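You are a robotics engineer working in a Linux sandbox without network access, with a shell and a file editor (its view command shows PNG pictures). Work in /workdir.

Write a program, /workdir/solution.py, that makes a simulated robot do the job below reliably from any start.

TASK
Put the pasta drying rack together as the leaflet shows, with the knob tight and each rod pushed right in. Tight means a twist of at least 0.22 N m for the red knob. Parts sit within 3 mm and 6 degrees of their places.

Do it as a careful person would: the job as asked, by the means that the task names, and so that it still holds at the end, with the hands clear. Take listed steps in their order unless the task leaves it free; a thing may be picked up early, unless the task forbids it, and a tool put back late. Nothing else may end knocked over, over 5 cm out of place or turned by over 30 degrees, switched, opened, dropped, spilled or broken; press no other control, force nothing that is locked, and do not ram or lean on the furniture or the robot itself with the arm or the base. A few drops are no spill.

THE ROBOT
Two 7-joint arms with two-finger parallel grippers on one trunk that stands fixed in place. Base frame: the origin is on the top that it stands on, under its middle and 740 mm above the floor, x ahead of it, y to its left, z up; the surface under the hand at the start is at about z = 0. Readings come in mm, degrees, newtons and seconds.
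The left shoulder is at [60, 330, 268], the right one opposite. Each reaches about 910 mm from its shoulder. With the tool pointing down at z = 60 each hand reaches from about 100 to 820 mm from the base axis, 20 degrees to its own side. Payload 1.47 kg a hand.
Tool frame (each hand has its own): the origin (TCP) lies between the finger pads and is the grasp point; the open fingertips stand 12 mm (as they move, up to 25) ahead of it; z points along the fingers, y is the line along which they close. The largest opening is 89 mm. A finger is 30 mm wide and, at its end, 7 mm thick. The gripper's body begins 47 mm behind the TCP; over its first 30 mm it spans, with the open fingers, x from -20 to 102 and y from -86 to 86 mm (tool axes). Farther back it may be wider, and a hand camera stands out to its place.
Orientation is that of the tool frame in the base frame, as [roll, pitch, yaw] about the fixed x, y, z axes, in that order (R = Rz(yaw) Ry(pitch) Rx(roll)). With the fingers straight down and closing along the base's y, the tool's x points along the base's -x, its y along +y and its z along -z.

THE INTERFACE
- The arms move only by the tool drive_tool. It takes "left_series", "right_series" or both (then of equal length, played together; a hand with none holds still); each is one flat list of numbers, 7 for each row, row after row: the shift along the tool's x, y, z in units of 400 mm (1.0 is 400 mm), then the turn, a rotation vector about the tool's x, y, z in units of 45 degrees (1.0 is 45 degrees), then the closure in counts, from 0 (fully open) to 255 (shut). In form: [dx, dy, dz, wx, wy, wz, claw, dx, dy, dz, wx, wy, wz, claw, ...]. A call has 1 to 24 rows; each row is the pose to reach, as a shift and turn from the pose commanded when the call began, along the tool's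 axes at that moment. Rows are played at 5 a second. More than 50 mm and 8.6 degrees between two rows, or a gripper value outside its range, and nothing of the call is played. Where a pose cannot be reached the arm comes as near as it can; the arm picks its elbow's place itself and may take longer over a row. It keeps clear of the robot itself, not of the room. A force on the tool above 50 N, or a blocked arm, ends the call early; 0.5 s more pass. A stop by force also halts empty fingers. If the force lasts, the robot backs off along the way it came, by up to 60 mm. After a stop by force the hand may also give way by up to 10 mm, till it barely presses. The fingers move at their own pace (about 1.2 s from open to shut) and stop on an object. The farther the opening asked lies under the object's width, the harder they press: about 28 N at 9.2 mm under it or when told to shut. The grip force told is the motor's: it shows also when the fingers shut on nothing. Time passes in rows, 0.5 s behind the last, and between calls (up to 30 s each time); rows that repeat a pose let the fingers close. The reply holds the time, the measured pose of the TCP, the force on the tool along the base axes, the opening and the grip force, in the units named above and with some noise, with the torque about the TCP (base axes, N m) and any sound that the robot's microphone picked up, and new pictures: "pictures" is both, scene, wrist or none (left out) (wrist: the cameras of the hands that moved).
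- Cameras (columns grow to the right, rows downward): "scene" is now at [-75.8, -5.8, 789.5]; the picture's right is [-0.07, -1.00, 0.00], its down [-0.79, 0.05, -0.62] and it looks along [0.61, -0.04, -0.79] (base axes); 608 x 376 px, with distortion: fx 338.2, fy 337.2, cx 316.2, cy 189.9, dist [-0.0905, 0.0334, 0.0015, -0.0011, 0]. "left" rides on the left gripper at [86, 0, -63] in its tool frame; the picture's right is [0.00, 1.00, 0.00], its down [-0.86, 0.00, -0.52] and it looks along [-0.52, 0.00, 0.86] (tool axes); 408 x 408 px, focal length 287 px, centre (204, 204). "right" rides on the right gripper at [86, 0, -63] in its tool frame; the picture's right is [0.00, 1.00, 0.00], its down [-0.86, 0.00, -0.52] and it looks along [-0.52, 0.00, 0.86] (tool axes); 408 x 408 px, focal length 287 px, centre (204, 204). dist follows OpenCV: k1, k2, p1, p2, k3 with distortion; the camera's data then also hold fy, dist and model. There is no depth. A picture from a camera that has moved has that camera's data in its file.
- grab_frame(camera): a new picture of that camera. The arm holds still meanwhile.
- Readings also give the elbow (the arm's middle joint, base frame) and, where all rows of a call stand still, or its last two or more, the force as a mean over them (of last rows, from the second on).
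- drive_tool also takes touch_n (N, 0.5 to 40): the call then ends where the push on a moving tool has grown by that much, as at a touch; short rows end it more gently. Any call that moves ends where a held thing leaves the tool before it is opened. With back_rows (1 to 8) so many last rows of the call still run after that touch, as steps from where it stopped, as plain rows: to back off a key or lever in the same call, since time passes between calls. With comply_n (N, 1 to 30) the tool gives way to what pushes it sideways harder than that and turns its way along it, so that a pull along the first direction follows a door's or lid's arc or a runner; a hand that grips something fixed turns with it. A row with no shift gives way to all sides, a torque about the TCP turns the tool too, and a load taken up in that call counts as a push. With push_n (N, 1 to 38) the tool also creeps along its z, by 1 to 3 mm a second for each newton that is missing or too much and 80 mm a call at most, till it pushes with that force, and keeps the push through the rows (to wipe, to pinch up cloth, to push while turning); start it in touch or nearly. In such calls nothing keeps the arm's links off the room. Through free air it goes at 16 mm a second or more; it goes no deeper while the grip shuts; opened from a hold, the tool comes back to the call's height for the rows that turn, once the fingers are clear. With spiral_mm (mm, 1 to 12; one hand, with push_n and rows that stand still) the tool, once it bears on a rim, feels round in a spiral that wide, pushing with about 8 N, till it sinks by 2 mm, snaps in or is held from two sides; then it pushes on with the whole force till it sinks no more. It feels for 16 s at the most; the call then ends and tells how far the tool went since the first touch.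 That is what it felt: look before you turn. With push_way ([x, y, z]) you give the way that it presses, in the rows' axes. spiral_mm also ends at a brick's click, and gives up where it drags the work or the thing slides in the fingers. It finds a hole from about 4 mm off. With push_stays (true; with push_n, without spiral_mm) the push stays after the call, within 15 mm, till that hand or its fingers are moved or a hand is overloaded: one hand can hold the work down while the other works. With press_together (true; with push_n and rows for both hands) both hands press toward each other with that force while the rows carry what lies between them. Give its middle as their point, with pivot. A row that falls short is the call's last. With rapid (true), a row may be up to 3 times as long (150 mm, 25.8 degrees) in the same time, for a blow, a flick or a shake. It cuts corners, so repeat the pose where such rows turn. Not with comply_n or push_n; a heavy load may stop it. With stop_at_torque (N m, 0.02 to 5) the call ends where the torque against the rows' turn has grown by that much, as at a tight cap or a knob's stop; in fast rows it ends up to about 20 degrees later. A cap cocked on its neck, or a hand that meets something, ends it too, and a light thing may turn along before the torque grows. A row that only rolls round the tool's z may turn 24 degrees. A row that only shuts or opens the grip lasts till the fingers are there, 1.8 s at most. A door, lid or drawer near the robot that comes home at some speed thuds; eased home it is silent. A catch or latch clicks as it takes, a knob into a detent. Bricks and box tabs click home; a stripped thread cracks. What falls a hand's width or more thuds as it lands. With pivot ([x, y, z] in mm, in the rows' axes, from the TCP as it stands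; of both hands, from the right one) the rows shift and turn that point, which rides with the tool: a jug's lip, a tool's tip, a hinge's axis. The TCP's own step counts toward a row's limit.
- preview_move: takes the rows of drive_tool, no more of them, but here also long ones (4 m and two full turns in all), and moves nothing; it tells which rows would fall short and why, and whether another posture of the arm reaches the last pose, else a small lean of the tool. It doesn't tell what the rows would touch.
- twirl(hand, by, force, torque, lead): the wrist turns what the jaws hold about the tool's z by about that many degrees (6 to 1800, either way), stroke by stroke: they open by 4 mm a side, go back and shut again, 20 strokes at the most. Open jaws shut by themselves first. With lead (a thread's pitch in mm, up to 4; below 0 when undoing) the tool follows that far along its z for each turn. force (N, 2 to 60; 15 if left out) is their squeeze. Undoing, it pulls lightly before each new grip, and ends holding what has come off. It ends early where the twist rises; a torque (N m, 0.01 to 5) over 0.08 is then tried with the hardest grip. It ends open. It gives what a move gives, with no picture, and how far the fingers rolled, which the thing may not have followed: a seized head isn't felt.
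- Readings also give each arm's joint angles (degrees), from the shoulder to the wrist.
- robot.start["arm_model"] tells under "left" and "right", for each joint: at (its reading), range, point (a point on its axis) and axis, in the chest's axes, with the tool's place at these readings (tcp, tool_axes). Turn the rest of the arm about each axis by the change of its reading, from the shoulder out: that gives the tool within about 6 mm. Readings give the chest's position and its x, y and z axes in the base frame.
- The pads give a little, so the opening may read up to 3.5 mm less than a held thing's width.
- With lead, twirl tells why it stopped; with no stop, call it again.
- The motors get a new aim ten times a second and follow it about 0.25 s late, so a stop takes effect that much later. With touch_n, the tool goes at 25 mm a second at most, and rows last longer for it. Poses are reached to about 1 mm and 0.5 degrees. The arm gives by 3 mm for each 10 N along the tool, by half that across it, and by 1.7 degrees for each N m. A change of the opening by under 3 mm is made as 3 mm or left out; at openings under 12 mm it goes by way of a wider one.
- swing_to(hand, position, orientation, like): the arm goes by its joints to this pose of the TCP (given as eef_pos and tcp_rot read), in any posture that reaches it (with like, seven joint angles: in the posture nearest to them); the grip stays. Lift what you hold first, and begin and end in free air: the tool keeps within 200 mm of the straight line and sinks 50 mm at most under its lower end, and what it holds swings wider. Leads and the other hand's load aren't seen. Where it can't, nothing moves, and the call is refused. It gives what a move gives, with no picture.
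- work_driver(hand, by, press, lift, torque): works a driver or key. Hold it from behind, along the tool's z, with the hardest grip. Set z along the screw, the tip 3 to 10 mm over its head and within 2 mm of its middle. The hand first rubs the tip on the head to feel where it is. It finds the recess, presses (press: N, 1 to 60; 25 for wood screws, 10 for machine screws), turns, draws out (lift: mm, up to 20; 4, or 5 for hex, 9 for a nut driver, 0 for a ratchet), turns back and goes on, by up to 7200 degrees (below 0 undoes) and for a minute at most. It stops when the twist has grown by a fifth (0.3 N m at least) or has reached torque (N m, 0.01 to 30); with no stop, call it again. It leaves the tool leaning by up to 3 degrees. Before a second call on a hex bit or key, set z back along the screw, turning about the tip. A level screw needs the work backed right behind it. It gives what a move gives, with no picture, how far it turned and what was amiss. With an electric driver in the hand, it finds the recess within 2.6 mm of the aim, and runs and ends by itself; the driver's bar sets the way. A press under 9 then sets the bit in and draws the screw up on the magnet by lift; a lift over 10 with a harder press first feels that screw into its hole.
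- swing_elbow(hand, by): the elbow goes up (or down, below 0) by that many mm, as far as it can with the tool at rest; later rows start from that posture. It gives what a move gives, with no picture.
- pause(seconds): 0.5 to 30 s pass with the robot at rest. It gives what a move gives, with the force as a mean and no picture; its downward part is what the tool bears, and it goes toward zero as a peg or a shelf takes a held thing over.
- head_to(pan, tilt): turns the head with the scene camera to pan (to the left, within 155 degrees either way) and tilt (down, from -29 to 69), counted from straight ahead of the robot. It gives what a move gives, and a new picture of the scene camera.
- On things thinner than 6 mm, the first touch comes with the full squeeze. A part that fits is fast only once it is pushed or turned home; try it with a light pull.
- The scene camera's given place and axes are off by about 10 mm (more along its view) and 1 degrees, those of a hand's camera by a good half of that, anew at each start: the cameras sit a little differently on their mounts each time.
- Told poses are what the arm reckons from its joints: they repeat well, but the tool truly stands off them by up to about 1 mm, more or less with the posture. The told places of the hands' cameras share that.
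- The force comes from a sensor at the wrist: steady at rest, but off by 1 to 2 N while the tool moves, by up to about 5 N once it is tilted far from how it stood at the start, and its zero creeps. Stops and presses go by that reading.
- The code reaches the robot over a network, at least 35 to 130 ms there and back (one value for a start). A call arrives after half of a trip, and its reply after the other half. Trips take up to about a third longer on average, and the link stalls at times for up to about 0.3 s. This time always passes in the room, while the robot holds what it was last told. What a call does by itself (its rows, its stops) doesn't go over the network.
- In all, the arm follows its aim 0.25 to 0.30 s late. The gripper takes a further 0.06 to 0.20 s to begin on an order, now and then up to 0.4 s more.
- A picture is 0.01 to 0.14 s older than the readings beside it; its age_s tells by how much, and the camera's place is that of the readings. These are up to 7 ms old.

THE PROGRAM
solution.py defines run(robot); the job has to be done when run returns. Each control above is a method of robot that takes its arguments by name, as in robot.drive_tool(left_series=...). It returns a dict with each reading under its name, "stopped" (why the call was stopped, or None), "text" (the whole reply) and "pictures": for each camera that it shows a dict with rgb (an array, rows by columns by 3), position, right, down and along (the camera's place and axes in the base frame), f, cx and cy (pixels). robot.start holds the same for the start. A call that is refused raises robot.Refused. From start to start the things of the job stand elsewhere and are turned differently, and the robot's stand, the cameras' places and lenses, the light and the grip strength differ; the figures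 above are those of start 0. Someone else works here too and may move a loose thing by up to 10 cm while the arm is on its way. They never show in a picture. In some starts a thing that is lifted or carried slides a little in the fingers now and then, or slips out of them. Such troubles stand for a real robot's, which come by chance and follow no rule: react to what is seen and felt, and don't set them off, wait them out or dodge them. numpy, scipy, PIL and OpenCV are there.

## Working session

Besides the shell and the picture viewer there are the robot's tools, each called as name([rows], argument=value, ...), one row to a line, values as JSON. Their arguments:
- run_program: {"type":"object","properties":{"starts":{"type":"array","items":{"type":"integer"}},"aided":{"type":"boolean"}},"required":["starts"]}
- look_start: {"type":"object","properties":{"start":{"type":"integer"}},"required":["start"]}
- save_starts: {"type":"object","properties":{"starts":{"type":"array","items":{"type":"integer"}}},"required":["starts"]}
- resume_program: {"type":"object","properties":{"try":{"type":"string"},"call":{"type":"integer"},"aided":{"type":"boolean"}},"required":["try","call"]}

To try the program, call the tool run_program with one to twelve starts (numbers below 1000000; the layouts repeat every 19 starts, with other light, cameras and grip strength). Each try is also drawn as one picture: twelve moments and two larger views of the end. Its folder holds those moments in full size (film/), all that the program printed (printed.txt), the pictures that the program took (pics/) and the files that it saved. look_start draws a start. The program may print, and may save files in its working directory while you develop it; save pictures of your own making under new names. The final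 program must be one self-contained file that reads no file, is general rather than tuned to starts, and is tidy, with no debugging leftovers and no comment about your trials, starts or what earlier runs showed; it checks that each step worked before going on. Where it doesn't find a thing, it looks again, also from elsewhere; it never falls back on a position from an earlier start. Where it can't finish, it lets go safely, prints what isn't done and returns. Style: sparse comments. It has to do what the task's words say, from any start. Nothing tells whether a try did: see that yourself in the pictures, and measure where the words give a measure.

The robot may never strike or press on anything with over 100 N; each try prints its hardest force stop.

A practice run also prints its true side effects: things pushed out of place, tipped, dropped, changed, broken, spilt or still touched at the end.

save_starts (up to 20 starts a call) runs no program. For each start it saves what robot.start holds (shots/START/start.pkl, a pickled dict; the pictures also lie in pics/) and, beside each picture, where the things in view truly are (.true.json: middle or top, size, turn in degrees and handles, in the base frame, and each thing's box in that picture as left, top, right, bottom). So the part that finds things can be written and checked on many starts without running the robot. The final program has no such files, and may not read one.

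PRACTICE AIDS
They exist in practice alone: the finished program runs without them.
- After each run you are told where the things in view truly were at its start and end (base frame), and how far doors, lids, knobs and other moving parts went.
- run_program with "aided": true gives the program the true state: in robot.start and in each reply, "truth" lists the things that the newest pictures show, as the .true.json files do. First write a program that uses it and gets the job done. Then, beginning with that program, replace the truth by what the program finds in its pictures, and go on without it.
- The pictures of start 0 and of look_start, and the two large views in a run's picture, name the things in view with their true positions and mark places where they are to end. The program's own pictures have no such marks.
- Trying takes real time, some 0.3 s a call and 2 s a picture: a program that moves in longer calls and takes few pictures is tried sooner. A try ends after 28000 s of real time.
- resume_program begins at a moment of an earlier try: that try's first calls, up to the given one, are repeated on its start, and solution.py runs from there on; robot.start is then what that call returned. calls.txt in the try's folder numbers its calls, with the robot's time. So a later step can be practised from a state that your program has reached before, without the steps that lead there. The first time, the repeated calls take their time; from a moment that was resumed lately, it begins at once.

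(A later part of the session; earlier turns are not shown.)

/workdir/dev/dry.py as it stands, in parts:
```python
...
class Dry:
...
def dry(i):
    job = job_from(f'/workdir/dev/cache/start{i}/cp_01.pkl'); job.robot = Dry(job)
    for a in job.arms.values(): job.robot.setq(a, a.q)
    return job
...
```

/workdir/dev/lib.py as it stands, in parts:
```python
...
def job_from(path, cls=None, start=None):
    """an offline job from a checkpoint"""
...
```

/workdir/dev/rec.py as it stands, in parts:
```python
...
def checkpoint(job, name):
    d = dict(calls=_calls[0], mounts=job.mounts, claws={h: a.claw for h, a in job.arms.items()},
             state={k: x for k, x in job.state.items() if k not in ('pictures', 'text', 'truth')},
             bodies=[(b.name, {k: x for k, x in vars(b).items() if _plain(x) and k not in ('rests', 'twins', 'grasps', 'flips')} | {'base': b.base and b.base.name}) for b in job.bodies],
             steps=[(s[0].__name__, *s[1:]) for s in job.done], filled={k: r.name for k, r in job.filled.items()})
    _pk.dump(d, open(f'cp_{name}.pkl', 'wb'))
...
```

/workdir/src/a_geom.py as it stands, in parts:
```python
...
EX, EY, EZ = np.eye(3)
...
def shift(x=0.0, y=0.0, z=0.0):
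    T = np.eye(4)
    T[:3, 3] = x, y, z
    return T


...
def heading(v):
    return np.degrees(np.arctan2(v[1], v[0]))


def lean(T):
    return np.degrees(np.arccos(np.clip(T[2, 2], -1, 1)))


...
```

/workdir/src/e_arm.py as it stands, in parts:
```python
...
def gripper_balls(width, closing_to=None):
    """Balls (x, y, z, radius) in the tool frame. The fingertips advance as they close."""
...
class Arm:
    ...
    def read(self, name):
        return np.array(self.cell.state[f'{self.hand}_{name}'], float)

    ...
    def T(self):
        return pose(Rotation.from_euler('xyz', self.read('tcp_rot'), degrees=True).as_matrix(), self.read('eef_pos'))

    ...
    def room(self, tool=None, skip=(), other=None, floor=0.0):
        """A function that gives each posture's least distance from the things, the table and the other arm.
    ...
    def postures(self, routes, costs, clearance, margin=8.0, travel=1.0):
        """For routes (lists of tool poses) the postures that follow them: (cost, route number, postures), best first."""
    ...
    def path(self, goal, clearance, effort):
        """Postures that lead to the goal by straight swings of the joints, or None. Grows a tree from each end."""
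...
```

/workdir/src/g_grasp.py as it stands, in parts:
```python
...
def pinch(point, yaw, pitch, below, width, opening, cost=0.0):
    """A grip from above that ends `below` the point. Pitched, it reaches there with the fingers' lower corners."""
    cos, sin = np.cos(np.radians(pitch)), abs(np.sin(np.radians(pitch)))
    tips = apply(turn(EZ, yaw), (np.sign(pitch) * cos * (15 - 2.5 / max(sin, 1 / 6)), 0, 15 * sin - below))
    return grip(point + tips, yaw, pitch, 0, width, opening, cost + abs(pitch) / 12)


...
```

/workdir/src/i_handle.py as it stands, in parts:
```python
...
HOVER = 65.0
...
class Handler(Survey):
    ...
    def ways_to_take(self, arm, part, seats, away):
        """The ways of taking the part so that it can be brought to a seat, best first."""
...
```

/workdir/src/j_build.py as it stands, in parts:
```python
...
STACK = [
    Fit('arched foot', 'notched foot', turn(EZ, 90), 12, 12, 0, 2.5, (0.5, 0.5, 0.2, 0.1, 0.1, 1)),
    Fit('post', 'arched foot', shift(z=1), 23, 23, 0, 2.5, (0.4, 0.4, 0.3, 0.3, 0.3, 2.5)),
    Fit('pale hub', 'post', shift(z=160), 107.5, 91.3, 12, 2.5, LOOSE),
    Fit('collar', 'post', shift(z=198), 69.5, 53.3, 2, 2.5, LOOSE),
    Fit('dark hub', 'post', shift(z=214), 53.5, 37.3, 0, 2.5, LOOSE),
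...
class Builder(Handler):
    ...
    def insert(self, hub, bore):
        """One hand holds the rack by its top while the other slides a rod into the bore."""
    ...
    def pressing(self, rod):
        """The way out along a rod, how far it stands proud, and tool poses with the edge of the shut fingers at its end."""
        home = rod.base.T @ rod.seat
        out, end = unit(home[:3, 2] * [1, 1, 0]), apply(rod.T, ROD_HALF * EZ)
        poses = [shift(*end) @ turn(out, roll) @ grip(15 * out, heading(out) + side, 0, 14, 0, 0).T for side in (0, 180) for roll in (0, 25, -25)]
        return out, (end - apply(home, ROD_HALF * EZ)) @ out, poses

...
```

```bash
cd /workdir; cat src/c_vision.py
```

```text
# ---------------------------------------------------------------- seeing

Support = namedtuple('Support', 'share visible')


class Sight:
    """A camera's pose and lens, and where the robot stands in its way."""

    def __init__(self, lens, camera, hand, tools, screens, balls):
        self.camera, self.hand, self.tools, self.screens, self.balls = camera, hand, tools, screens, balls
        self.focal = np.array([lens['f'], lens.get('fy', lens['f'])])
        self.centre = np.array([lens['cx'], lens['cy']]) - 0.5
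        self.dist = np.array(lens.get('dist', np.zeros(5)), float)
        self.size = np.array(np.shape(lens['rgb'])[1::-1])

    def project(self, points, camera=None):
        """Pixels of the points, and which of them fall inside the picture."""
        q = apply(inv(self.camera if camera is None else camera), points)
        xy = q[..., :2] / np.maximum(q[..., 2:], 1)
        r2 = (xy ** 2).sum(-1, keepdims=True)
        if self.dist.any():
            k1, k2, p1, p2, _ = self.dist
            skew = 2 * xy.prod(-1, keepdims=True) * [p1, p2] + (r2 + 2 * xy ** 2) * [p2, p1]
            xy = xy * (1 + k1 * r2 + k2 * r2 ** 2) + skew
        uv = self.centre + self.focal * xy
        return uv, (q[..., 2] > 20) & (r2[..., 0] < 2.5) & (uv > 3).all(-1) & (uv < self.size - 4).all(-1)

    def hidden(self, points, bodies, eye):
        hidden = np.zeros(len(points), bool)
        rays = points - eye
        length = np.linalg.norm(rays, axis=1)
        rays = rays / length[:, None]

        def crossed(centre, radius):
            along = np.clip(rays @ (centre - eye), 0, length)
            return np.linalg.norm(eye + along[:, None] * rays - centre, axis=1) < radius

        for shape, T in self.screens + [(b.shape, b.at(self.tools)) for b in bodies]:
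            near = ~hidden & crossed(apply(T, shape.middle), shape.radius)
            if near.any():
                hidden[near] = shape.hides(apply(inv(T), points[near]), apply(inv(T), eye))
        for ball in self.balls:
            if self.project(ball[:3])[1] or np.linalg.norm(ball[:3] - eye) < 8 * ball[3]:
                hidden |= crossed(ball[:3], ball[3])
        return hidden

    def edges(self, body, scenery, camera=None):
        """The body's edge samples that can be seen and told apart: points, directions, weights, numbers."""
        camera = self.camera if camera is None else camera
        T = body.at(self.tools)
        points, ways, weights, numbers = body.shape.samples(apply(inv(T), camera[:3, 3]))
        points, ways = apply(T, points), ways @ T[:3, :3].T
        uv, keep = self.project(points, camera)
        tangents = self.project(points + ways, camera)[0] - uv
        scale = np.linalg.norm(tangents, axis=1)
        keep &= scale > 0.2 * np.median(scale)
        keep[keep] = ~self.hidden(points[keep], [body] + [b for b in scenery if b is not body], camera[:3, 3])
        k = np.flatnonzero(keep)
        t = tangents[k] / scale[k, None]
        offsets = uv[k][:, None] - uv[k]
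        across = np.abs(offsets[..., 0] * t[:, 1, None] - offsets[..., 1] * t[:, 0, None])
        twin = (across < 2.2) & (np.abs(offsets).max(2) < 5) & (np.abs(t @ t.T) > 0.9) & (numbers[k][:, None] != numbers[k])
        return points[k], ways[k], weights[k] * np.where(twin.any(1), 0.15, 1), numbers[k]

    def sharpness(self, body, scenery, spot):
        """How well the body's edges round the spot would fix its place (an information matrix)."""
        points, ways, weights, numbers = self.edges(body, scenery)
        rays = points - self.camera[:3, 3]
        slopes = np.cross(rays, ways)
        slopes *= (self.focal[0] / np.linalg.norm(slopes, axis=1) / np.linalg.norm(rays, axis=1))[:, None]
        weights = weights * np.exp(-((points - spot) ** 2).sum(1) / 70 ** 2) / (0.4 + 0.04 * np.bincount(numbers)[numbers])
        return slopes.T @ (slopes * weights[:, None])


class View(Sight):
    """A picture, with its edges in light and in hue."""

    def __init__(self, picture, *where):
        super().__init__(picture, *where)
        self.rgb = np.asarray(picture['rgb'])
        image = cv2.GaussianBlur(self.rgb.astype(np.float32), (0, 0), 0.65)
        grey = image.mean(2)
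        hue = cv2.GaussianBlur((image - grey[..., None]) / (grey[..., None] + 12), (0, 0), 0.5)
        self.light = cv2.GaussianBlur(grey, (0, 0), 1.5) + 30
        self.gx, self.gy = (np.dstack([1.7 * cv2.Scharr(grey, -1, *d), 3 * self.light[..., None] * cv2.Scharr(hue, -1, *d)]) / 32
                            for d in ((1, 0), (0, 1)))
        grain = np.dstack([(self.gx ** 2 - self.gy ** 2).sum(2), 2 * (self.gx * self.gy).sum(2)])
        grain = cv2.GaussianBlur(grain, (0, 0), 0.6)
        # Edge direction as a doubled angle; the length nears 1 on any clear edge.
        self.grain = grain / (np.linalg.norm(grain, axis=2) + (0.06 * self.light) ** 2)[:, :, None]

    def nearest_edges(self, uv, tangents, reach):
        """For each sample: how far along its normal the picture's edge lies, and how clear that is."""
        normals = tangents[:, ::-1] * [-1, 1]
        steps = np.arange(-reach - 0.5, reach + 0.6, 0.5)
        gx = gy = 0
        for aside in (-1.2, 0, 1.2):
            at = ((uv + aside * tangents)[:, None] + steps[:, None] * normals[:, None]).astype(np.float32)
            gx = gx + cv2.remap(self.gx, at, None, cv2.INTER_CUBIC) / 3
            gy = gy + cv2.remap(self.gy, at, None, cv2.INTER_CUBIC) / 3
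        across = np.linalg.norm(gx * normals[:, 0, None, None] + gy * normals[:, 1, None, None], axis=2)
        along = np.linalg.norm(gx * tangents[:, 0, None, None] + gy * tangents[:, 1, None, None], axis=2)
        light = cv2.remap(self.light, uv[:, None].astype(np.float32), None, cv2.INTER_LINEAR)
        contrast = (np.maximum(across - along, 0) / np.maximum(light, 30))[:, 1:-1]
        peak = (across[:, 1:-1] >= across[:, :-2]) & (across[:, 1:-1] > across[:, 2:])
        clear = peak * contrast ** 2 / (contrast ** 2 + 0.03 ** 2)
        best = (clear * contrast ** 0.3 * np.exp(-(steps[1:-1] / reach) ** 2)).argmax(1)
        rows = np.arange(len(best))
        a, b, c = (across[rows, best + k] for k in range(3))
        fine = np.clip(0.25 * (a - c) / np.minimum(a - 2 * b + c, -1e-6), -0.5, 0.5)
        return steps[best + 1] + fine, clear[rows, best]

    def match(self, body, scenery, reach, camera=None):
        """Pixel offsets of the body's edges, their clarity and weights, and their slopes against a shift of the point."""
        camera = self.camera if camera is None else camera
        points, ways, weights, numbers = self.edges(body, scenery, camera)
        if len(points) < 4:
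            return None
        uv = self.project(points, camera)[0]
        tangents = self.project(points + 0.1 * ways, camera)[0] - uv
        tangents /= np.linalg.norm(tangents, axis=1)[:, None]
        offsets, clear = self.nearest_edges(uv, tangents, reach)
        normals = tangents[:, ::-1] * [-1, 1]
        slopes = np.column_stack([((self.project(points + 0.1 * e, camera)[0] - uv) * normals).sum(1) / 0.1 for e in np.eye(3)])
        return points, offsets, clear, weights, numbers, slopes

    def tint(self, body, scenery):
        """Redness, yellowness and lightness (against its surroundings) of the body's lit side, if most of it shows."""
        T = body.at(self.tools)
        points = apply(T, body.shape.skin[::len(body.shape.skin) // 300 + 1])
        uv, keep = self.project(points)
        keep[keep] = ~self.hidden(points[keep], [b for b in scenery if b is not body], self.camera[:3, 3])
        if keep.mean() < 0.5:
            return None
        inner = np.zeros(self.rgb.shape[:2], np.uint8)
        cv2.fillConvexPoly(inner, cv2.convexHull(np.round(uv[keep]).astype(np.int32)), 1)
        around = cv2.dilate(inner, np.ones((21, 21))) > cv2.dilate(inner, np.ones((5, 5)))
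        pixels = self.rgb[cv2.erode(inner, np.ones((3, 3))) > 0] + 1.0
        if len(pixels) < 12:
            return None
        r, g, b = np.log(np.median(pixels[pixels.sum(1) >= np.median(pixels.sum(1))], 0))
        return np.array([r - g, g - b, r - np.log(np.percentile(self.rgb[around, 0], 75) + 1.0)])


def hinge_of(body, T):
    """The frame that a body's doubt is given in: the tool's, its own if mounted, else upright at its middle."""
    return np.eye(4) if body.hand else T if body.base else shift(*apply(T, body.shape.middle))


def swung(T, d, hinge):
    return hinge @ nudge(np.eye(4), d) @ inv(hinge) @ T


def twist_rows(slopes, arms, R):
    """Slopes against a shift and a turn, both given in the axes R."""
    return np.c_[slopes @ R, np.radians(np.cross(arms, slopes)) @ R]


def support(views, body, scenery, cameras=None):
    """The share of the body's visible edges that the pictures show, and how much edge is visible."""
    found = total = 0.0
    for k, view in enumerate(views):
        seen = view.match(body, scenery, 2, None if cameras is None else cameras[k])
        if seen:
            _, offsets, clear, weights, _, _ = seen
            found += (weights * clear * np.exp(-offsets ** 2)).sum()
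            total += weights.sum()
    return Support(found / (total + 4), total)


def fit(views, doubts, scenery, slacks=None, reaches=(4, 3, 2, 2), priors=None, mounts=None, starts=None):
    """Moves the bodies in doubts (body: six deviations) till their edges lie on the pictures' edges.

    A mounted body moves with its base, which comes before it. A slack (mm, degrees) lets a view's
    camera stand off its told pose. With mounts (hand: camera in the tool frame) those are
    corrected too. Returns each body's support."""
    bodies, given = list(doubts), priors or {}
    bases = [bodies.index(b.base) if b.base in doubts else None for b in bodies]
    slacks = [(0.3, 0.06)] * len(views) if slacks is None else slacks
    spread = np.concatenate([doubts[b] for b in bodies] + [np.repeat(s, 3) for s in slacks] + [np.repeat((8, 1), 3)] * 2)
    state, priors, hinges = np.zeros((len(spread) // 6, 6)), [], []
    for k, (body, base) in enumerate(zip(bodies, bases)):
        priors.append(given.get(body, body.T) if base is None else priors[base] @ body.seat)
        hinges.append(hinge_of(body, priors[k]))
        own = body.T if base is None else priors[base] @ body.place
        state[k] = gap(inv(hinges[k]) @ own @ inv(priors[k]) @ hinges[k], np.eye(4))
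    for j, camera in enumerate(starts or []):
        state[len(bodies) + j] = gap(camera, views[j].camera)

    def cameras():
        return [nudge(v.camera if mounts is None else v.tools[v.hand] @ nudge(mounts[v.hand], state[HANDS.index(v.hand) - 2]),
                      state[len(bodies) + j]) for j, v in enumerate(views)]

    for reach in reaches:
        rows, offsets, weights, groups = [], [], [], []
        for j, (view, camera) in enumerate(zip(views, cameras())):
            for k, body in enumerate(bodies):
                seen = view.match(body, scenery, reach, camera)
                if seen is None:
                    continue
                points, offset, clear, weight, numbers, slopes = seen
                J = np.zeros((len(points),) + state.shape)
                while k is not None:
                    hinge = view.tools[body.hand] if body.hand else hinges[k]
                    J[:, k] = twist_rows(slopes, points - apply(hinge, state[k, :3]), hinge[:3, :3])
                    k = bases[k]
                J[:, len(bodies) + j] = -twist_rows(slopes, points - camera[:3, 3], np.eye(3))
                if mounts is not None:
                    J[:, HANDS.index(view.hand) - 2] = -twist_rows(slopes, points - camera[:3, 3], view.tools[view.hand][:3, :3])
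                rows.append(J.reshape(len(points), -1))
                offsets.append(offset)
                weights.append(clear * weight)
                groups.append(numbers + 1000 * len(groups))
        if not rows:
            break
        J, offsets, weights = np.concatenate(rows), np.concatenate(offsets), np.concatenate(weights)
        groups = np.unique(np.concatenate(groups), return_inverse=True)[1]
        member = csr_matrix((np.ones(len(groups)), (groups, np.arange(len(groups)))))
        step, scale = np.zeros(state.size), reach / 4
        for _ in range(4):
            w = weights / (1 + ((offsets - J @ step) / scale) ** 2) ** 1.5 / scale ** 2
            # Each edge as a whole may seem shifted by a fraction of a pixel.
            shared, shared_offset = member @ (J * w[:, None]), member @ (w * offsets)
            share = 1 / (member @ w + 1 / 0.2 ** 2)
            H = J.T @ (J * w[:, None]) - shared.T @ (shared * share[:, None]) + np.diag(spread ** -2.0)
            step = np.linalg.solve(H, J.T @ (w * offsets) - shared.T @ (share * shared_offset) - state.ravel() / spread ** 2)
        state += step.reshape(-1, 6)
        for k, (body, base) in enumerate(zip(bodies, bases)):
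            T = swung(priors[k], state[k], hinges[k])
            body.T = T if base is None else body.base.T @ inv(priors[base]) @ T
    found = {body: support(views, body, scenery, cameras()) for body in bodies}
    if mounts is not None:
        for k, hand in enumerate(HANDS):
            mounts[hand] = nudge(mounts[hand], state[k - 2])
        for view in views:
            view.camera = view.tools[view.hand] @ mounts[view.hand]
    return found


def hunt(views, body, doubt, scenery, tries=3000, keep=4):
    """Poses within the doubt whose edges run roughly along edges in the pictures, best first."""
    rng = np.random.default_rng(1)
    hinge, doubt = hinge_of(body, body.T), np.asarray(doubt, float)
    outlines = []
    for view in views:
        points, ways, weights, _ = view.edges(body, scenery)
        k = rng.permutation(len(points))[:110]
        outer = view.tools[body.hand] if body.hand else hinge
        if len(k) > 3:
            outlines.append((view, inv(outer) @ view.camera, apply(inv(outer), points[k]), ways[k] @ outer[:3, :3], weights[k]))
    if not outlines:
        return [body.T]

    def rate(moves, blur):
        R = Rotation.from_rotvec(moves[:, 3:], degrees=True).as_matrix().transpose(0, 2, 1)
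        total = -0.01 * ((moves / doubt) ** 2).sum(1) * sum(o[4].sum() for o in outlines) / 6
        for view, camera, points, ways, weights in outlines:
            moved = points @ R + moves[:, None, :3]
            uv = view.project(moved, camera)[0]
            t = view.project(moved + ways @ R, camera)[0] - uv
            grain = cv2.remap(cv2.GaussianBlur(view.grain, (0, 0), blur), uv.astype(np.float32), None, cv2.INTER_LINEAR)
            agree = (grain[..., 0] * (t[..., 1] ** 2 - t[..., 0] ** 2) - 2 * grain[..., 1] * t.prod(-1)) / ((t ** 2).sum(-1) + 1e-9)
            total += np.maximum(agree, -0.1) @ weights
        return total

    def distinct(moves, scores, n):
        lever = np.r_[np.ones(3), np.full(3, np.radians(body.shape.radius) / 2)]
        chosen = []
        for k in np.argsort(-scores)[:400]:
            if len(chosen) < n and all(np.linalg.norm((moves[k] - m) * lever) > 2.5 for m in chosen):
                chosen.append(moves[k])
        return np.array(chosen)

    moves = rng.uniform(-1.8, 1.8, (tries, 6)) * doubt
    moves[0] = 0
    moves = distinct(moves, rate(moves, 2.5), 24)
    for blur, shrink in ((2.0, 0.35), (1.3, 0.18), (0.8, 0.08)):
        cloud = moves[:, None] + rng.normal(size=(len(moves), 50, 6)) * doubt * shrink * (np.arange(50) > 0)[:, None]
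        scores = rate(cloud.reshape(-1, 6), blur).reshape(len(moves), -1)
        moves, scores = cloud[np.arange(len(moves)), scores.argmax(1)], scores.max(1)
    return [swung(body.T, d, hinge) for d in distinct(moves, scores, keep)]


def locate(views, body, doubt, scenery, slacks=None, tries=3000):
    """Searches the body's doubt and leaves it at the best fitting pose. Returns the share of its edges found."""
    prior, results = body.T, []
    for start in [prior] + hunt(views, body, doubt, scenery, tries):
        body.T = start
        score = fit(views, {body: doubt}, scenery, slacks, (3, 2, 2), {body: prior})[body].share
        results.append((score, body.T))
    score, body.T = max(results, key=lambda r: r[0])
    return score


class Ground:
    """The views' edges laid flat on a grid at any height over table and trays, to search for shapes."""

    def __init__(self, views, area, cell, scenery=(), trays=()):
        self.cell, self.levels = cell, {}
        spans = [np.arange(low, high, cell) for low, high in zip(np.min(area, 0)[:2], np.max(area, 0)[:2])]
        self.points = np.dstack([*np.meshgrid(*spans, indexing='ij'), np.zeros((len(spans[0]), len(spans[1])))])
        self.points[..., 2] = floor_at(self.points, trays)
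        coarse = self.points[::4, ::4] + 20 * EZ
        self.views = []
        for view in views:
            free = view.project(coarse)[1]
            free[free] = ~view.hidden(coarse[free], scenery, view.camera[:3, 3])
            free = cv2.resize(cv2.erode(free.astype(np.uint8), np.ones((3, 3))), self.points.shape[1::-1])
            if free.sum() > 50:
                i, j = np.nonzero(free)
                window = np.s_[i.min():i.max() + 2, j.min():j.max() + 2]
                self.views.append((view, window, free[window]))

    def level(self, z):
        if z not in self.levels:
            total, count = np.zeros(self.points.shape[:2] + (2,)), np.full(self.points.shape[:2], 1e-9)
            for view, window, free in self.views:
                uv, inside = view.project(self.points[window] + z * EZ)
                grain = cv2.remap(view.grain, uv.astype(np.float32), None, cv2.INTER_LINEAR)
                angle = np.arctan2(grain[..., 1], grain[..., 0]) / 2
                normal = np.dstack([np.cos(angle), np.sin(angle)])
                dx, dy = np.gradient(view.project(self.points[window] * [1, 1, 0] + z * EZ)[0], axis=(0, 1))
                angle = 2 * np.arctan2((normal * dy).sum(2), (normal * dx).sum(2))
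                weight = inside * free * np.abs(dx[..., 0] * dy[..., 1] - dx[..., 1] * dy[..., 0])
                total[window] += np.dstack([np.cos(angle), np.sin(angle)]) * (weight * np.linalg.norm(grain, axis=2))[..., None]
                count[window] += weight
            self.levels[z] = cv2.GaussianBlur((total / count[..., None]).astype(np.float32), (0, 0), 0.8)
        return self.levels[z]

    def scan(self, shape, rest, period, keep):
        """The best places for the shape lying as in rest, turned about the vertical: (score, pose)."""
        eye = apply(inv(rest), [0, 0, 3000])
        points, ways, weights, numbers = shape.samples(eye)
        seen = ~shape.hides(points, eye)
        points, ways = apply(rest, points), ways @ rest[:3, :3].T
        seen &= (weights > 0.55) & (np.abs(ways[:, 2]) < 0.6)
        points, ways, numbers = points[seen], ways[seen], numbers[seen]
        weights = np.bincount(numbers)[numbers] ** -0.3
        heights = np.round(points[:, 2] / 5) * 5
        pad = int(np.linalg.norm(points[:, :2], axis=1).max() / self.cell) + 2
        m, n = self.points.shape[:2]
        best, best_yaw = np.full((m, n), -1.0, np.float32), np.zeros((m, n))
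        layers = {z: np.pad(self.level(z), ((pad, pad), (pad, pad), (0, 0))).transpose(2, 0, 1).copy() for z in set(heights)}
        for yaw in np.linspace(0, period, max(1, int(np.radians(period) * pad / 1.6)), False):
            cells = np.round(apply(turn(EZ, yaw), points)[:, :2] / self.cell).astype(int) + pad
            angle = 2 * (np.arctan2(ways[:, 1], ways[:, 0]) + np.radians(yaw + 90))
            score = np.zeros((m, n), np.float32)
            for (i, j), z, a, w in zip(cells, heights, angle, weights / weights.sum()):
                for layer, factor in zip(layers[z], (np.cos(a), np.sin(a))):
                    cv2.scaleAdd(layer[i:i + m, j:j + n], w * factor, score, score)
            best_yaw[score > best] = yaw
            best = np.maximum(best, score)
        i, j = np.nonzero(best >= cv2.dilate(best, np.ones((9, 9))))
        order = np.argsort(-best[i, j])[:keep]
        return [(best[a, b], upright(*self.points[a, b], best_yaw[a, b]) @ rest) for a, b in zip(i[order], j[order])]


def floor_at(points, trays):
    """The height of the table or tray under these points."""
    z = np.zeros(np.shape(points)[:-1])
    for tray in trays:
        z = np.where((np.abs(apply(inv(tray.T), points)[..., :2]) < TRAY_HALF).all(-1), TRAY_Z, z)
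    return z
```

```bash
cd /workdir; cat dev/rec.py dev/build.py dev/dry.py dev/lib.py; cat /tmp/d2.txt; ls runs
```

```text
# ---- development recorder
import pickle as _pk, time as _time, base64 as _b64, zlib as _zl
np.set_printoptions(precision=2, suppress=True, linewidth=200)
def note(*a): print(f'[{_calls[0]} v{_count[0]}]', *a, file=open('notes.txt', 'a'))
_view = Cell.view
_count = [0]; _calls = [0]
def _rec_view(self, picture, hand=None):
    v = _view(self, picture, hand)
    v.number = _count[0]; _count[0] += 1
    _pk.dump(dict(picture=picture, hand=hand, state={k: x for k, x in self.state.items() if k not in ('pictures', 'text')}, mounts=dict(self.mounts),
                  bodies=[(b.name, b.T, b.hand) for b in self.bodies]), open(f'v{v.number:03d}.pkl', 'wb'))
    return v
Cell.view = _rec_view
_call = Cell.call
def _rec_call(self, name, **k):
    _calls[0] += 1
    try: r = _call(self, name, **k)
    except self.robot.Refused as e:
        note('REFUSED', name, str(e)[:200]); raise
    for line in r['text'].splitlines():
        if 'sound' in line or 'heard' in line or (line.startswith('stopped') and 'as much as was asked' not in line): note('   !', name, line[:200])
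    open('log.txt', 'a').write(f"{_calls[0]} {name} {({a: b for a, b in k.items() if 'series' not in a})} v{_count[0]}\n{r['text']}\n")
    return r
Cell.call = _rec_call
_PROPS = {'leaflet': leaflet_shape, 'tray': tray_shape, 'rails': lambda: props_shape((-42, 42), 4.5, 145, 29),
          'cradle': lambda: props_shape((50, 133), 6, 21, 38), 'pedestal': lambda: props_shape((0,), 6, 6, 18)}
def _plain(x): return isinstance(x, (int, float, str, bool, np.ndarray, type(None))) or isinstance(x, (list, tuple)) and not hasattr(x, '_fields') and all(map(_plain, x))
def checkpoint(job, name):
    d = dict(calls=_calls[0], mounts=job.mounts, claws={h: a.claw for h, a in job.arms.items()},
             state={k: x for k, x in job.state.items() if k not in ('pictures', 'text', 'truth')},
             bodies=[(b.name, {k: x for k, x in vars(b).items() if _plain(x) and k not in ('rests', 'twins', 'grasps', 'flips')} | {'base': b.base and b.base.name}) for b in job.bodies],
             steps=[(s[0].__name__, *s[1:]) for s in job.done], filled={k: r.name for k, r in job.filled.items()})
    _pk.dump(d, open(f'cp_{name}.pkl', 'wb'))
def restore(cls, robot, d):
    class R:
        start = {**d['state'], **robot.start}
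        def __getattr__(s, k): return getattr(robot, k)
    job = cls(R()); job.mounts = d['mounts']; _calls[0] = d['calls']
    for h, a in job.arms.items(): a.claw = d['claws'][h]
    old = {}
    for name, v in d['bodies']:
        b = job.parts.get(name) or (job.leaflet if name == 'leaflet' else Body(name, _PROPS[name]()))
        vars(b).update(v); job.bodies.append(b); b.base = job.parts.get(b.base)
        if 'T' in v: old[b] = vars(b).pop('T')
        if name == 'tray': job.trays.append(b)
    for b, T in old.items(): b.place = T if b.base is None else inv(old[b.base]) @ T
    if 'steps' in d:
        job.done = {(getattr(job, s[0]), *s[1:]) for s in d['steps']}; job.filled = {k: job.parts[n] for k, n in d['filled'].items()}
    else:
        job.done = {s for _, s in [p for p in job.pending() if 'pushing' not in p[0]][:d['extra'].get('done', 1)]}
        job.filled = {k: r for k, (h, B) in enumerate(BORES) for r in job.rods if r.base is job.parts[h] and np.allclose(r.seat, B @ DROOP)}
    return job
_N = {'post': 'rack post', 'collar': 'red collar', 'washer': 'brass washer', 'knob': 'red knob'}
def truth_of(job, name):
    return [t for t in job.state.get('truth', []) if t['name'] == ('drying rod' if name.startswith('rod') else _N.get(name, name))]
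def guarded(job, f):
    try: f()
    except Exception:
        checkpoint(job, 'crash'); raise

class _Enough(BaseException): pass
_t0 = _time.time()
def dev_job(job): return job if CP is None else restore(Builder, job.robot, CP)
def begin(job, name):
    n = len(job.done)
    note('==', n, name, f"t={job.state['t']:.0f} real={_time.time() - _t0:.0f} cpu={_time.process_time():.0f}")
    if not job.dither: checkpoint(job, f'{n:02d}')
    if n >= LAST:
        job.clear_away = lambda: None
        raise _Enough
def mishap_note(job):
    import traceback, sys
    e = sys.exc_info()[1]
    note('MISHAP', repr(e), '|', job.state.get('stopped'), '|', ' < '.join(f.name for f in traceback.extract_tb(e.__traceback__)[::-1]))
    checkpoint(job, f'm{_calls[0]}')
_run = run
def run(robot):
    try: _run(robot)
    except _Enough: pass
    except Exception:
        import traceback
        note(traceback.format_exc()); raise
"""build.py main.py [checkpoint.pkl] -> solution.py ; build.py final"""
import sys, glob, base64, zlib, pickle
src = '\n\n'.join(open(f).read().rstrip('\n') + '\n' for f in sorted(glob.glob('/workdir/src/[a-z]_*.py')))
if sys.argv[1] == 'final':
    out = ''.join(l for l in src.splitlines(True) if not l.rstrip().endswith('#DEV'))
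else:
    out = src + open('/workdir/dev/rec.py').read()
    if len(sys.argv) > 2:
        raw = open(sys.argv[2], 'rb').read(); print('resume at call', pickle.loads(raw)['calls'])
        out += f"CP = _pk.loads(_zl.decompress(_b64.b64decode({base64.b64encode(zlib.compress(raw))!r})))\n"
    else: out += 'CP = None\n'
    import os
    out += f"LAST = {os.environ.get('LAST', 99)}\n" + (open(sys.argv[1]).read() if sys.argv[1] != 'dev' else '')
compile(out, 'solution.py', 'exec')
open('/workdir/solution.py', 'w').write(out)
"""kinematic dry run with stubbed vision: dry.py layouts..."""
from lib import *
import lib, inspect as _i, traceback
VERB = os.environ.get('V')
class Dry:
    class Refused(Exception): pass
    def __init__(s, job): s.job = job; s.n = 0; s.swing = 0
    def setq(s, arm, q):
        T = arm.chain.tcp(q)[0]; st = s.job.state
        st[f'{arm.hand}_joint angles'] = list(q); st[f'{arm.hand}_eef_pos'] = T[:3, 3]; st[f'{arm.hand}_tcp_rot'] = Rotation.from_matrix(T[:3, :3]).as_euler('xyz', degrees=True)
    def swing_to(s, hand, position, orientation, like):
        s.n += 1; arm = s.job.arms[hand]; s.swing += np.abs(arm.q - like).max(); s.setq(arm, np.array(like)); return {'stopped': None}
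    def drive_tool(s, touch_n=None, **k):
        s.n += 1; fr = {f.function: f.frame.f_locals for f in _i.stack(0)}; stopped = None
        for hand, arm in s.job.arms.items():
            if f'{hand}_series' not in k: continue
            rows = np.reshape(k[f'{hand}_series'], (-1, 7)); T0, q = arm.T, arm.q
            assert len(rows) <= 24
            d = np.diff(np.r_[np.zeros((1, 7)), rows], axis=0); assert np.linalg.norm(d[:, :3], axis=1).max() * 400 <= 50 and np.linalg.norm(d[:, 3:6], axis=1).max() * 45 <= 8.6
            if touch_n and 'slide_both' in fr: rows = rows[:int(len(rows) * 0.45)]; stopped = 'touch'
            elif touch_n == 4 and 'insert' in fr and 'take_hold' not in fr and 'take' not in fr: rows = rows[:int(len(rows) * 0.55)]; stopped = 'touch'
            elif touch_n == 3 and 'put_down' in fr: rows = rows[:int(len(rows) * 0.67)]; stopped = 'touch'
            for r in rows:
                q, ok = arm.chain.solve(T0 @ nudge(np.eye(4), np.r_[r[:3] * 400, r[3:6] * 45]), q); q = q[0]
                if not ok[0]: print('   short in', list(fr)[3:8]); break
            s.setq(arm, q); w = OPEN * (1 - rows[-1, 6] / 255)
            if rows[-1, 6] == 255:
                w = fr['take']['grasp'].width if 'take' in fr and 'goal' in fr['take'] else fr['take_hold']['hold'].width if 'hold' in fr.get('take_hold', {}) else 0 if 'press_home' in fr else arm.width
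            s.job.state[f'{hand}_width'] = w
        return {'stopped': stopped}
    def twirl(s, **k): return {'stopped': 'rose to the torque'}
lib.locate = lambda *a, **k: 0.8
lib.fit = lambda views, doubts, *a, **k: {b: Support(0.8, 50) for b in doubts}
lib.support = lambda *a: Support(0.8, 50)
Cell.look = lambda self, hand: None
KEEP = ('take', ' watch', 'site') if not os.environ.get('ALL') else ('',)
lib.note = lambda *a: print('  ', *a) if VERB and a[0].startswith(KEEP) else None
def begin(job, name):
    if VERB: print('==', name, job.robot.n, f'{time.process_time():.0f}')
    job.now = name
def mishap_note(job):
    e = sys.exc_info()[1]; print('   MISHAP', job.now, repr(e), ' < '.join(f.name for f in traceback.extract_tb(e.__traceback__)[::-1]), flush=True)
lib.begin, lib.mishap_note = begin, mishap_note
Builder.find_again = lambda self, part: self.add(part)
def dry(i):
    job = job_from(f'/workdir/dev/cache/start{i}/cp_01.pkl'); job.robot = Dry(job)
    for a in job.arms.values(): job.robot.setq(a, a.q)
    return job
if __name__ == '__main__':
  for i in map(int, sys.argv[1:]):
    job = dry(i); t0 = time.process_time()
    try: job.build()
    except Failed as e: print('   FAILED', e)
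    job.clear_away()
    print(i, 'left', len(job.pending()), 'calls', job.robot.n, 'swing', int(job.robot.swing), f'cpu {time.process_time() - t0:.0f}', 'site', job.rack[0].T[:2, 3], f'{heading(job.rack[0].T[:3, 0]):.0f}', flush=True)
"""from lib import *  : loads all of src into this namespace, with helpers for offline work"""
import glob, pickle, sys, json, time, os
for _f in sorted(glob.glob('/workdir/src/[a-y]_*.py')):
    exec(compile(open(_f).read(), _f, 'exec'))
np.set_printoptions(precision=2, suppress=True, linewidth=200)
note = print
class FakeRobot:
    class Refused(Exception): pass
    def __init__(s, start): s.start = start
def shot(i): return pickle.load(open(f'/workdir/shots/{i}/start.pkl', 'rb'))
def truth(i):
    seen = {}
    for c in ['scene', 'left', 'right']:
        for t in json.load(open(f'/workdir/shots/{i}/pics/000_{c}.true.json'))['things']: seen[(t['name'], tuple(t['centre']))] = t
    return list(seen.values())
def paint(view, bodies, scenery=(), sc=2, camera=None):
    im = cv2.resize(np.ascontiguousarray(view.rgb[..., ::-1]), None, fx=sc, fy=sc, interpolation=cv2.INTER_CUBIC)
    for k, b in enumerate(bodies):
        P = view.edges(b, scenery, camera)[0]
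        for p in (view.project(P, camera)[0] + .5) * sc - .5: cv2.circle(im, tuple(np.round(p * 8).astype(int)), 8, [(0, 255, 0), (255, 255, 0), (255, 0, 255), (0, 255, 255)][k % 4], -1, cv2.LINE_AA, 3)
    return im
def mosaic(ims, cols, out='/tmp/s.png'):
    h = max(i.shape[0] for i in ims); w = max(i.shape[1] for i in ims)
    W = np.zeros(((len(ims) + cols - 1) // cols * h, cols * w, 3), np.uint8)
    for k, im in enumerate(ims): W[k // cols * h:k // cols * h + im.shape[0], k % cols * w:k % cols * w + im.shape[1]] = im
    cv2.imwrite(out, W)
def rundir(i):
    return sorted(d for d in glob.glob(f'/workdir/runs/00[678]_start{i}'))[-1]
def load(d, numbers=None, cell=None, start=None):
    """views recorded in a run folder"""
    out = []
    for f in sorted(glob.glob(d + '/v*.pkl')):
        n = int(f[-7:-4])
        if numbers is not None and n not in numbers: continue
        r = pickle.load(open(f, 'rb'))
        if cell is None:
            cell = Cell(FakeRobot(shot(int(d.split('start')[-1].split('_')[0].strip('/')) % 19) if start is None else start))
        cell.state.update(r['state']); cell.mounts.update(r['mounts'])
        v = cell.view(r['picture'], r['hand']); v.rec = r; v.number = n; out.append(v)
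    return cell, out
def bgr(v): return np.ascontiguousarray(v.rgb[..., ::-1])
def run_truth(vs):
    seen = {}
    for v in vs:
        for t in v.rec['state'].get('truth', []): seen[(t['name'], tuple(t['centre']))] = t
    return list(seen.values())
def survey_data(i):
    c,vs=load(rundir(i)); m,T=pickle.load(open(f'/workdir/dev/cache/cal{i}.pkl','rb'))
    c.mounts.update(m)
    for v in vs[1:]: v.camera=v.tools[v.hand]@m[v.hand]
    return c,vs,T
def ortho(v,xs,ys,z):
    P=np.dstack([*np.meshgrid(xs,ys,indexing='ij'),np.full((len(xs),len(ys)),z)])
    uv,ins=v.project(P)
    return cv2.remap(bgr(v),uv.astype(np.float32),None,cv2.INTER_CUBIC)*ins[...,None].astype(np.uint8)
def job_from(path, cls=None, start=None):
    """an offline job from a checkpoint"""
    ns = globals()
    if 'restore' not in ns:
        src = open('/workdir/dev/rec.py').read()
        exec(src[src.index('_PROPS ='):src.index('class _Enough')], ns); ns['_calls'] = [0]
    d = pickle.load(open(path, 'rb'))
    n = int(path.split('start')[-1].split('/')[0].split('_')[0]) % 19
    return restore(cls or Builder, FakeRobot({**shot(n), **d['state']}), d)
11 left 0 calls 412 swing 9140 cpu 101 site [474.34 133.87] 45
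002_start0
003_start0
004_start2
005_start2
006_start1
006_start13
007_start0
007_start10
007_start11
007_start12
007_start2
007_start3
007_start4
007_start5
007_start6
007_start7
007_start8
007_start9
008_start14
008_start15
008_start16
008_start17
008_start18
009_start13
009_start2
009_start9
010_start2
011_start2
012_start2
013_start2
014_start2
015_start2
016_start2
017_start2
018_start2
019_start2
020_start2
021_start2
022_start2
023_start2
024_start2
025_start2
026_start2
027_start11
027_start2
028_start11
029_start11
030_start2
031_start2
032_start2
```

```bash
cd /workdir; nproc; free -g; cp -r src bak/ctx6a; cd dev; OMP_NUM_THREADS=1 V=1 timeout 500 python3 dry.py 5 2>&1 | tail -50; cat /tmp/d2.txt
```

```text
2
               total        used        free      shared  buff/cache   available
Mem:               3           1           2           0           0           2
Swap:              0           0           0
   take dark hub: right cost 2.7 w34 tilt 0 seen 0.80 [0. 0. 0. 0. 0. 0.]
    watch (180, 320, 50, 180) blur 0.20
== fitting the washer 108 28
   take washer: right cost 3.7 w34 tilt 0 seen 0.80 [0. 0. 0. 0. 0. 0.]
    watch (180, 0, 50, 180) blur 0.20
== fitting the knob 127 31
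   take knob: right cost 2.8 w34 tilt 1 seen 0.80 [0. 0. 0. 0. 0. 0.]
    watch (180, 320, 50, 180) blur 0.19
== tightening the knob 145 36
== putting in rod 1 161 40
   take rod 1: left cost 1.2 w10 tilt 0 seen 0.80 [0. 0. 0. 0. 0. 0.]
    watch (180, 120, 85, 0) blur 0.28
== putting in rod 2 186 45
   take rod 2: left cost 3.2 w10 tilt 20 seen 0.80 [0. 0. 0. 0. 0. 0.]
    watch (180, 120, 12, 180) blur 0.25
== pushing rods 1 and 2 right in 212 52
== putting in rod 3 225 53
   take rod 3: left cost 1.4 w10 tilt 0 seen 0.80 [0. 0. 0. 0. 0. 0.]
    watch (180, 40, 85, 0) blur 0.26
== putting in rod 4 251 58
   take rod 4: left cost 3.9 w10 tilt 20 seen 0.80 [0. 0. 0. 0. 0. 0.]
    watch (180, 60, 85, 0) blur 0.27
== pushing rods 3 and 4 right in 278 65
== putting in rod 5 293 66
   take rod 5: left cost 1.2 w10 tilt 0 seen 0.80 [0. 0. 0. 0. 0. 0.]
    watch (180, 120, 70, 0) blur 0.26
== putting in rod 6 318 72
   take rod 6: left cost 5.1 w10 tilt 0 seen 0.80 [0. 0. 0. 0. 0. 0.]
    watch (250, 120, 85, 0) blur 0.21
== pushing rods 5 and 6 right in 347 78
== putting in rod 7 361 79
   take rod 7: left cost 2.2 w10 tilt 0 seen 0.80 [0. 0. 0. 0. 0. 0.]
    watch (180, 100, 12, 180) blur 0.25
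== putting in rod 8 385 85
   take rod 8: left cost 1.7 w10 tilt 0 seen 0.80 [0. 0. 0. 0. 0. 0.]
    watch (180, 100, 85, 0) blur 0.25
== pushing rods 7 and 8 right in 413 92
   MISHAP pushing rods 7 and 8 right in Failed('the right arm finds no way') follow < press_home < build
== pushing rods 7 and 8 right in 419 92
   MISHAP pushing rods 7 and 8 right in Failed('the right arm finds no way') follow < press_home < build
== pushing rods 7 and 8 right in 428 92
   MISHAP pushing rods 7 and 8 right in Failed('the left arm finds no way') follow < press_home < build
== pushing rods 7 and 8 right in 435 92
   MISHAP pushing rods 7 and 8 right in Failed('the right arm finds no way') follow < press_home < build
== pushing rods 7 and 8 right in 443 93
   MISHAP pushing rods 7 and 8 right in Failed('the right arm finds no way') follow < press_home < build
== pushing rods 7 and 8 right in 452 93
   MISHAP pushing rods 7 and 8 right in Failed('the left arm finds no way') follow < press_home < build
   FAILED the left arm finds no way
5 left 2 calls 463 swing 10514 cpu 93 site [546.63  19.52] 138
11 left 0 calls 412 swing 9140 cpu 101 site [474.34 133.87] 45
10 left 0 calls 429 swing 8428 cpu 96 site [475.03  44.3 ] -33
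```

```bash
cd /workdir/dev; python3 - <<'E'
s = open('dry.py').read()
s = s.replace("    job.now = name\n", "    job.now = name\n    if not job.dither:\n        lib._calls[0] = job.robot.n; os.makedirs(f'/tmp/dry/start{job.layout}', exist_ok=True); os.chdir(f'/tmp/dry/start{job.layout}'); lib.checkpoint(job, f'{len(job.done):02d}')\n")
s = s.replace("def dry(i):\n    job = job_from(f'/workdir/dev/cache/start{i}/cp_01.pkl'); job.robot = Dry(job)\n", "def dry(i, step=1):\n    job = job_from(f'/workdir/dev/cache/start{i}/cp_01.pkl' if step == 1 else f'/tmp/dry/start{i}/cp_{step:02d}.pkl'); job.robot = Dry(job); job.layout = i\n")
s = s.replace("  for i in map(int, sys.argv[1:]):\n    job = dry(i);", "  for arg in sys.argv[1:]:\n    job = dry(*map(int, arg.split(':'))); i = job.layout;")
open('dry.py', 'w').write(s)
E
OMP_NUM_THREADS=1 timeout 500 python3 dry.py 5 2>&1 | tail -2; ls /tmp/dry/start5; cat /tmp/d2.txt
```

```text
  File "<string>", line 9, in checkpoint
NameError: name '_pk' is not defined
11 left 0 calls 412 swing 9140 cpu 101 site [474.34 133.87] 45
10 left 0 calls 429 swing 8428 cpu 96 site [475.03  44.3 ] -33
```

```bash
cd /workdir/dev; sed -i 's/^VERB = os.environ.get(.V.)/VERB = os.environ.get("V"); lib._pk = pickle/' dry.py
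OMP_NUM_THREADS=1 timeout 500 python3 dry.py 5 2>&1 | tail -2; ls /tmp/dry/start5; cat /tmp/d2.txt
```

```text
   FAILED the left arm finds no way
5 left 2 calls 463 swing 10514 cpu 91 site [546.63  19.52] 138
cp_01.pkl
cp_02.pkl
cp_03.pkl
cp_04.pkl
cp_05.pkl
cp_06.pkl
cp_07.pkl
cp_08.pkl
cp_09.pkl
cp_10.pkl
cp_11.pkl
cp_12.pkl
cp_13.pkl
cp_14.pkl
cp_15.pkl
cp_16.pkl
cp_17.pkl
cp_18.pkl
cp_19.pkl
cp_20.pkl
cp_21.pkl
11 left 0 calls 412 swing 9140 cpu 101 site [474.34 133.87] 45
10 left 0 calls 429 swing 8428 cpu 96 site [475.03  44.3 ] -33
12 left 0 calls 417 swing 7418 cpu 92 site [477.57  36.53] 45
```

```bash
cd /workdir/dev; cat > /tmp/p5.py <<'E'
import sys; sys.path.insert(0, '/workdir/dev')
from dry import *
job = dry(5, 21)
for rod in (job.filled[6], job.filled[7]):
    out, _, poses = job.pressing(rod)
    print(rod.name, out, poses[0][:3, 3])
    for arm in job.arms.values():
        routes = [[shift(*(12 * out + 45 * EZ)) @ T, shift(*12 * out) @ T, shift(*-10 * out) @ T] for T in poses]
        o = arm.postures(routes, [0, 1, 1] * 2, arm.room(gripper_balls(0), [rod], []), 5, 0.3)
        print(' ', arm.hand, [(round(c, 1), k) for c, k, _ in o[:6]], o[0][2][1] if o else None)
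        o = arm.postures(routes, [0, 1, 1] * 2, lambda q: np.full(len(q), 50.), 5, 0.3)
        print('   free', arm.hand, [(round(c, 1), k) for c, k, _ in o[:6]])
E
OMP_NUM_THREADS=1 python3 /tmp/p5.py
```

```text
rod 7 [-1.   -0.05 -0.  ] [367.96  10.15 234.41]
  left [(np.float64(1.5), np.int64(4)), (np.float64(1.6), np.int64(4)), (np.float64(1.6), np.int64(3)), (np.float64(1.6), np.int64(3)), (np.float64(1.6), np.int64(4)), (np.float64(1.7), np.int64(4))] [ 36.68 -18.29   3.26 140.8   28.35  43.43  24.51]
   free left [(np.float64(1.5), np.int64(4)), (np.float64(1.6), np.int64(4)), (np.float64(1.6), np.int64(3)), (np.float64(1.6), np.int64(3)), (np.float64(1.6), np.int64(4)), (np.float64(1.7), np.int64(4))]
  right [(np.float64(1.7), np.int64(5)), (np.float64(1.8), np.int64(5)), (np.float64(1.8), np.int64(5)), (np.float64(1.8), np.int64(3)), (np.float64(1.8), np.int64(3)), (np.float64(1.9), np.int64(5))] [ -0.95 -18.5   38.9  135.53  42.12  51.65  10.18]
   free right [(np.float64(1.5), np.int64(5)), (np.float64(1.5), np.int64(5)), (np.float64(1.5), np.int64(5)), (np.float64(1.6), np.int64(5)), (np.float64(1.7), np.int64(5)), (np.float64(1.7), np.int64(5))]
rod 8 [ 1.    0.05 -0.  ] [725.3   28.88 234.41]
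  left [] None
   free left []
  right [] None
   free right []
```

```bash
cd /workdir/dev; OMP_NUM_THREADS=1 V=1 timeout 550 python3 dry.py 13 2>&1 | tail -32; cat /tmp/d2.txt; python3 - <<'E'
from lib import *
job = job_from('/workdir/dev/cache/start13/cp_01.pkl')
for b in job.bodies: print(b.name, b.T[:3,3], f'{heading(b.T[:3,0]):.0f}')
print([a.chain.shoulder for a in job.arms.values()])
E
```

```text
== placing the notched foot 0 0
   site [503.91  -9.58] 0.0 0.8960490216213968
   take notched foot: right cost 3.2 w44 tilt 0 seen 0.80 [0. 0. 0. 0. 0. 0.]
== fitting the arched foot 12 4
   take arched foot: right cost 3.4 w44 tilt 0 seen 0.80 [0. 0. 0. 0. 0. 0.]
    watch (250, 220, 70, 0) blur 0.32
== fitting the post 29 9
   take post: right cost 2.0 w15.2 tilt 35 seen 0.80 [0. 0. 0. 0. 0. 0.]
    watch (250, 260, 12, 180) blur 0.50
== fitting the pale hub 48 14
   MISHAP fitting the pale hub Failed('the right arm finds no way') follow < take < lower_on < fit_part < build
== fitting the pale hub 50 20
   MISHAP fitting the pale hub Failed('the right arm finds no way') follow < take < lower_on < fit_part < build
== fitting the pale hub 54 26
   MISHAP fitting the pale hub Failed('the right arm finds no way') follow < take < lower_on < fit_part < build
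== fitting the pale hub 58 32
   MISHAP fitting the pale hub Failed('the right arm finds no way') follow < take < lower_on < fit_part < build
== fitting the pale hub 62 38
   MISHAP fitting the pale hub Failed('the right arm finds no way') follow < take < lower_on < fit_part < build
== fitting the pale hub 66 44
   MISHAP fitting the pale hub Failed('the right arm finds no way') follow < take < lower_on < fit_part < build
   FAILED the right arm finds no way
13 left 19 calls 71 swing 1988 cpu 49 site [503.87  -9.6 ] 90
11 left 0 calls 412 swing 9140 cpu 101 site [474.34 133.87] 45
10 left 0 calls 429 swing 8428 cpu 96 site [475.03  44.3 ] -33
12 left 0 calls 417 swing 7418 cpu 92 site [477.57  36.53] 45
14 left 0 calls 418 swing 6848 cpu 90 site [459.41 -69.08] 42
leaflet [ 314.26 -194.44    0.18] 40
notched foot [464.06 -28.9    0.23] 68
tray [258.14 163.82   0.06] 45
tray [ 687.85 -244.81   -0.12] 45
rails [286.42 134.32   0.98] 135
rod 1 [380.85 228.7   27.66] -178
rod 2 [353.58 201.97  28.  ] -78
rod 3 [326.56 175.21  27.93] -64
rod 4 [299.63 148.33  27.89] -93
rod 5 [272.77 121.43  28.02] -66
rod 6 [245.79  94.7   27.97] -100
rod 7 [218.8   67.74  27.76] -179
rod 8 [191.77  41.25  27.85] 171
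arched foot [ 613.54 -347.34   10.08] 135
post [ 748.41 -374.51   35.03] -136
pale hub [ 875.6  -302.63    9.5 ] 1
dark hub [ 726.43 -226.16   10.13] 45
collar [686.7  -5.6   6. ] 93
washer [ 818.3  -197.84   17.8 ] -0
knob [ 754.7  -134.21    9.9 ] -3
cradle [ 748.41 -374.51    0.  ] 135
pedestal [ 818.3  -197.84    0.  ] 0
[array([ 60. , 330. , 267.9]), array([  60. , -330. ,  267.9])]
```

View /workdir/shots/13/pics/000_scene.png

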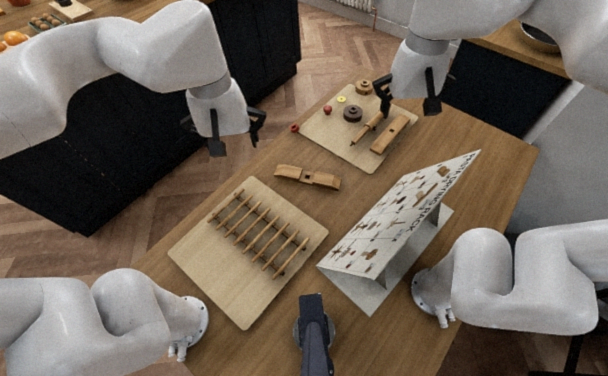

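```bash
cd /workdir/dev; cat > /tmp/p13.py <<'E'
import sys; sys.path.insert(0, '/workdir/dev')
from dry import *
job = dry(13, 4)
part = job.parts['pale hub']; arm = job.arms['right']
step = STACK[2]; base = job.parts['post']
seats = [shift(z=step.drop) @ base.T @ step.seat @ tw for tw in part.twins]
ways = job.ways_to_take(arm, part, seats, (step.clear + 40 - step.drop) * EZ)
room = arm.room(gripper_balls(56, 34), [part], [])
links = arm.room(gripper_balls(56, 34)[:0], [part], [])
for w in ways[:12]:
    T = w.lying @ w.grasp.T
    print(f'{w.cost:.1f} w{w.grasp.width} tilt {180-lean(T):.0f}', T[:3,0], w.track[1], room(w.track), links(w.track))
print(len(ways), arm.q)
for pitch in (25, 40, 55, 70, -25, -40, -55, -70):
    gs = [pinch((0, 0, 32), yaw, pitch, 5, 34, 56) for yaw in range(0, 360, 15)]
    routes = [[part.T @ g.T @ shift(z=-HOVER), part.T @ g.T, shift(z=40) @ part.T @ g.T] for g in gs]
    o = arm.postures(routes, np.zeros(len(gs)), room, 1.0, 0.5)
    best = max(o, key=lambda x: links(x[2]).min()) if o else None
    print(pitch, len(o), best and (round(best[0], 1), best[2][1], links(best[2]), room(best[2])))
E
OMP_NUM_THREADS=1 python3 /tmp/p13.py
```

```text
9.7 w34 tilt 40 [0.76 0.01 0.65] [ 165.69  -63.91 -156.84   66.21  -51.75   16.54   33.59] [12.98 16.3  14.78] [12.98 16.3  14.78]
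1 [  23.46    4.11  -10.75  125.15   68.24   60.29 -119.25]
25 0 None
40 1 (np.float64(4.6), array([ 165.69,  -63.91, -156.84,   66.21,  -51.75,   16.54,   33.59]), array([12.98, 16.3 , 14.78]), array([12.98, 16.3 , 14.78]))
55 1 (np.float64(6.1), array([-157.51,  -66.01,  142.39,   72.56,  -50.05,   -6.86,   87.96]), array([15.66,  6.31, 21.9 ]), array([15.66,  6.31, 21.9 ]))
70 0 None
-25 0 None
-40 0 None
-55 0 None
-70 0 None
```

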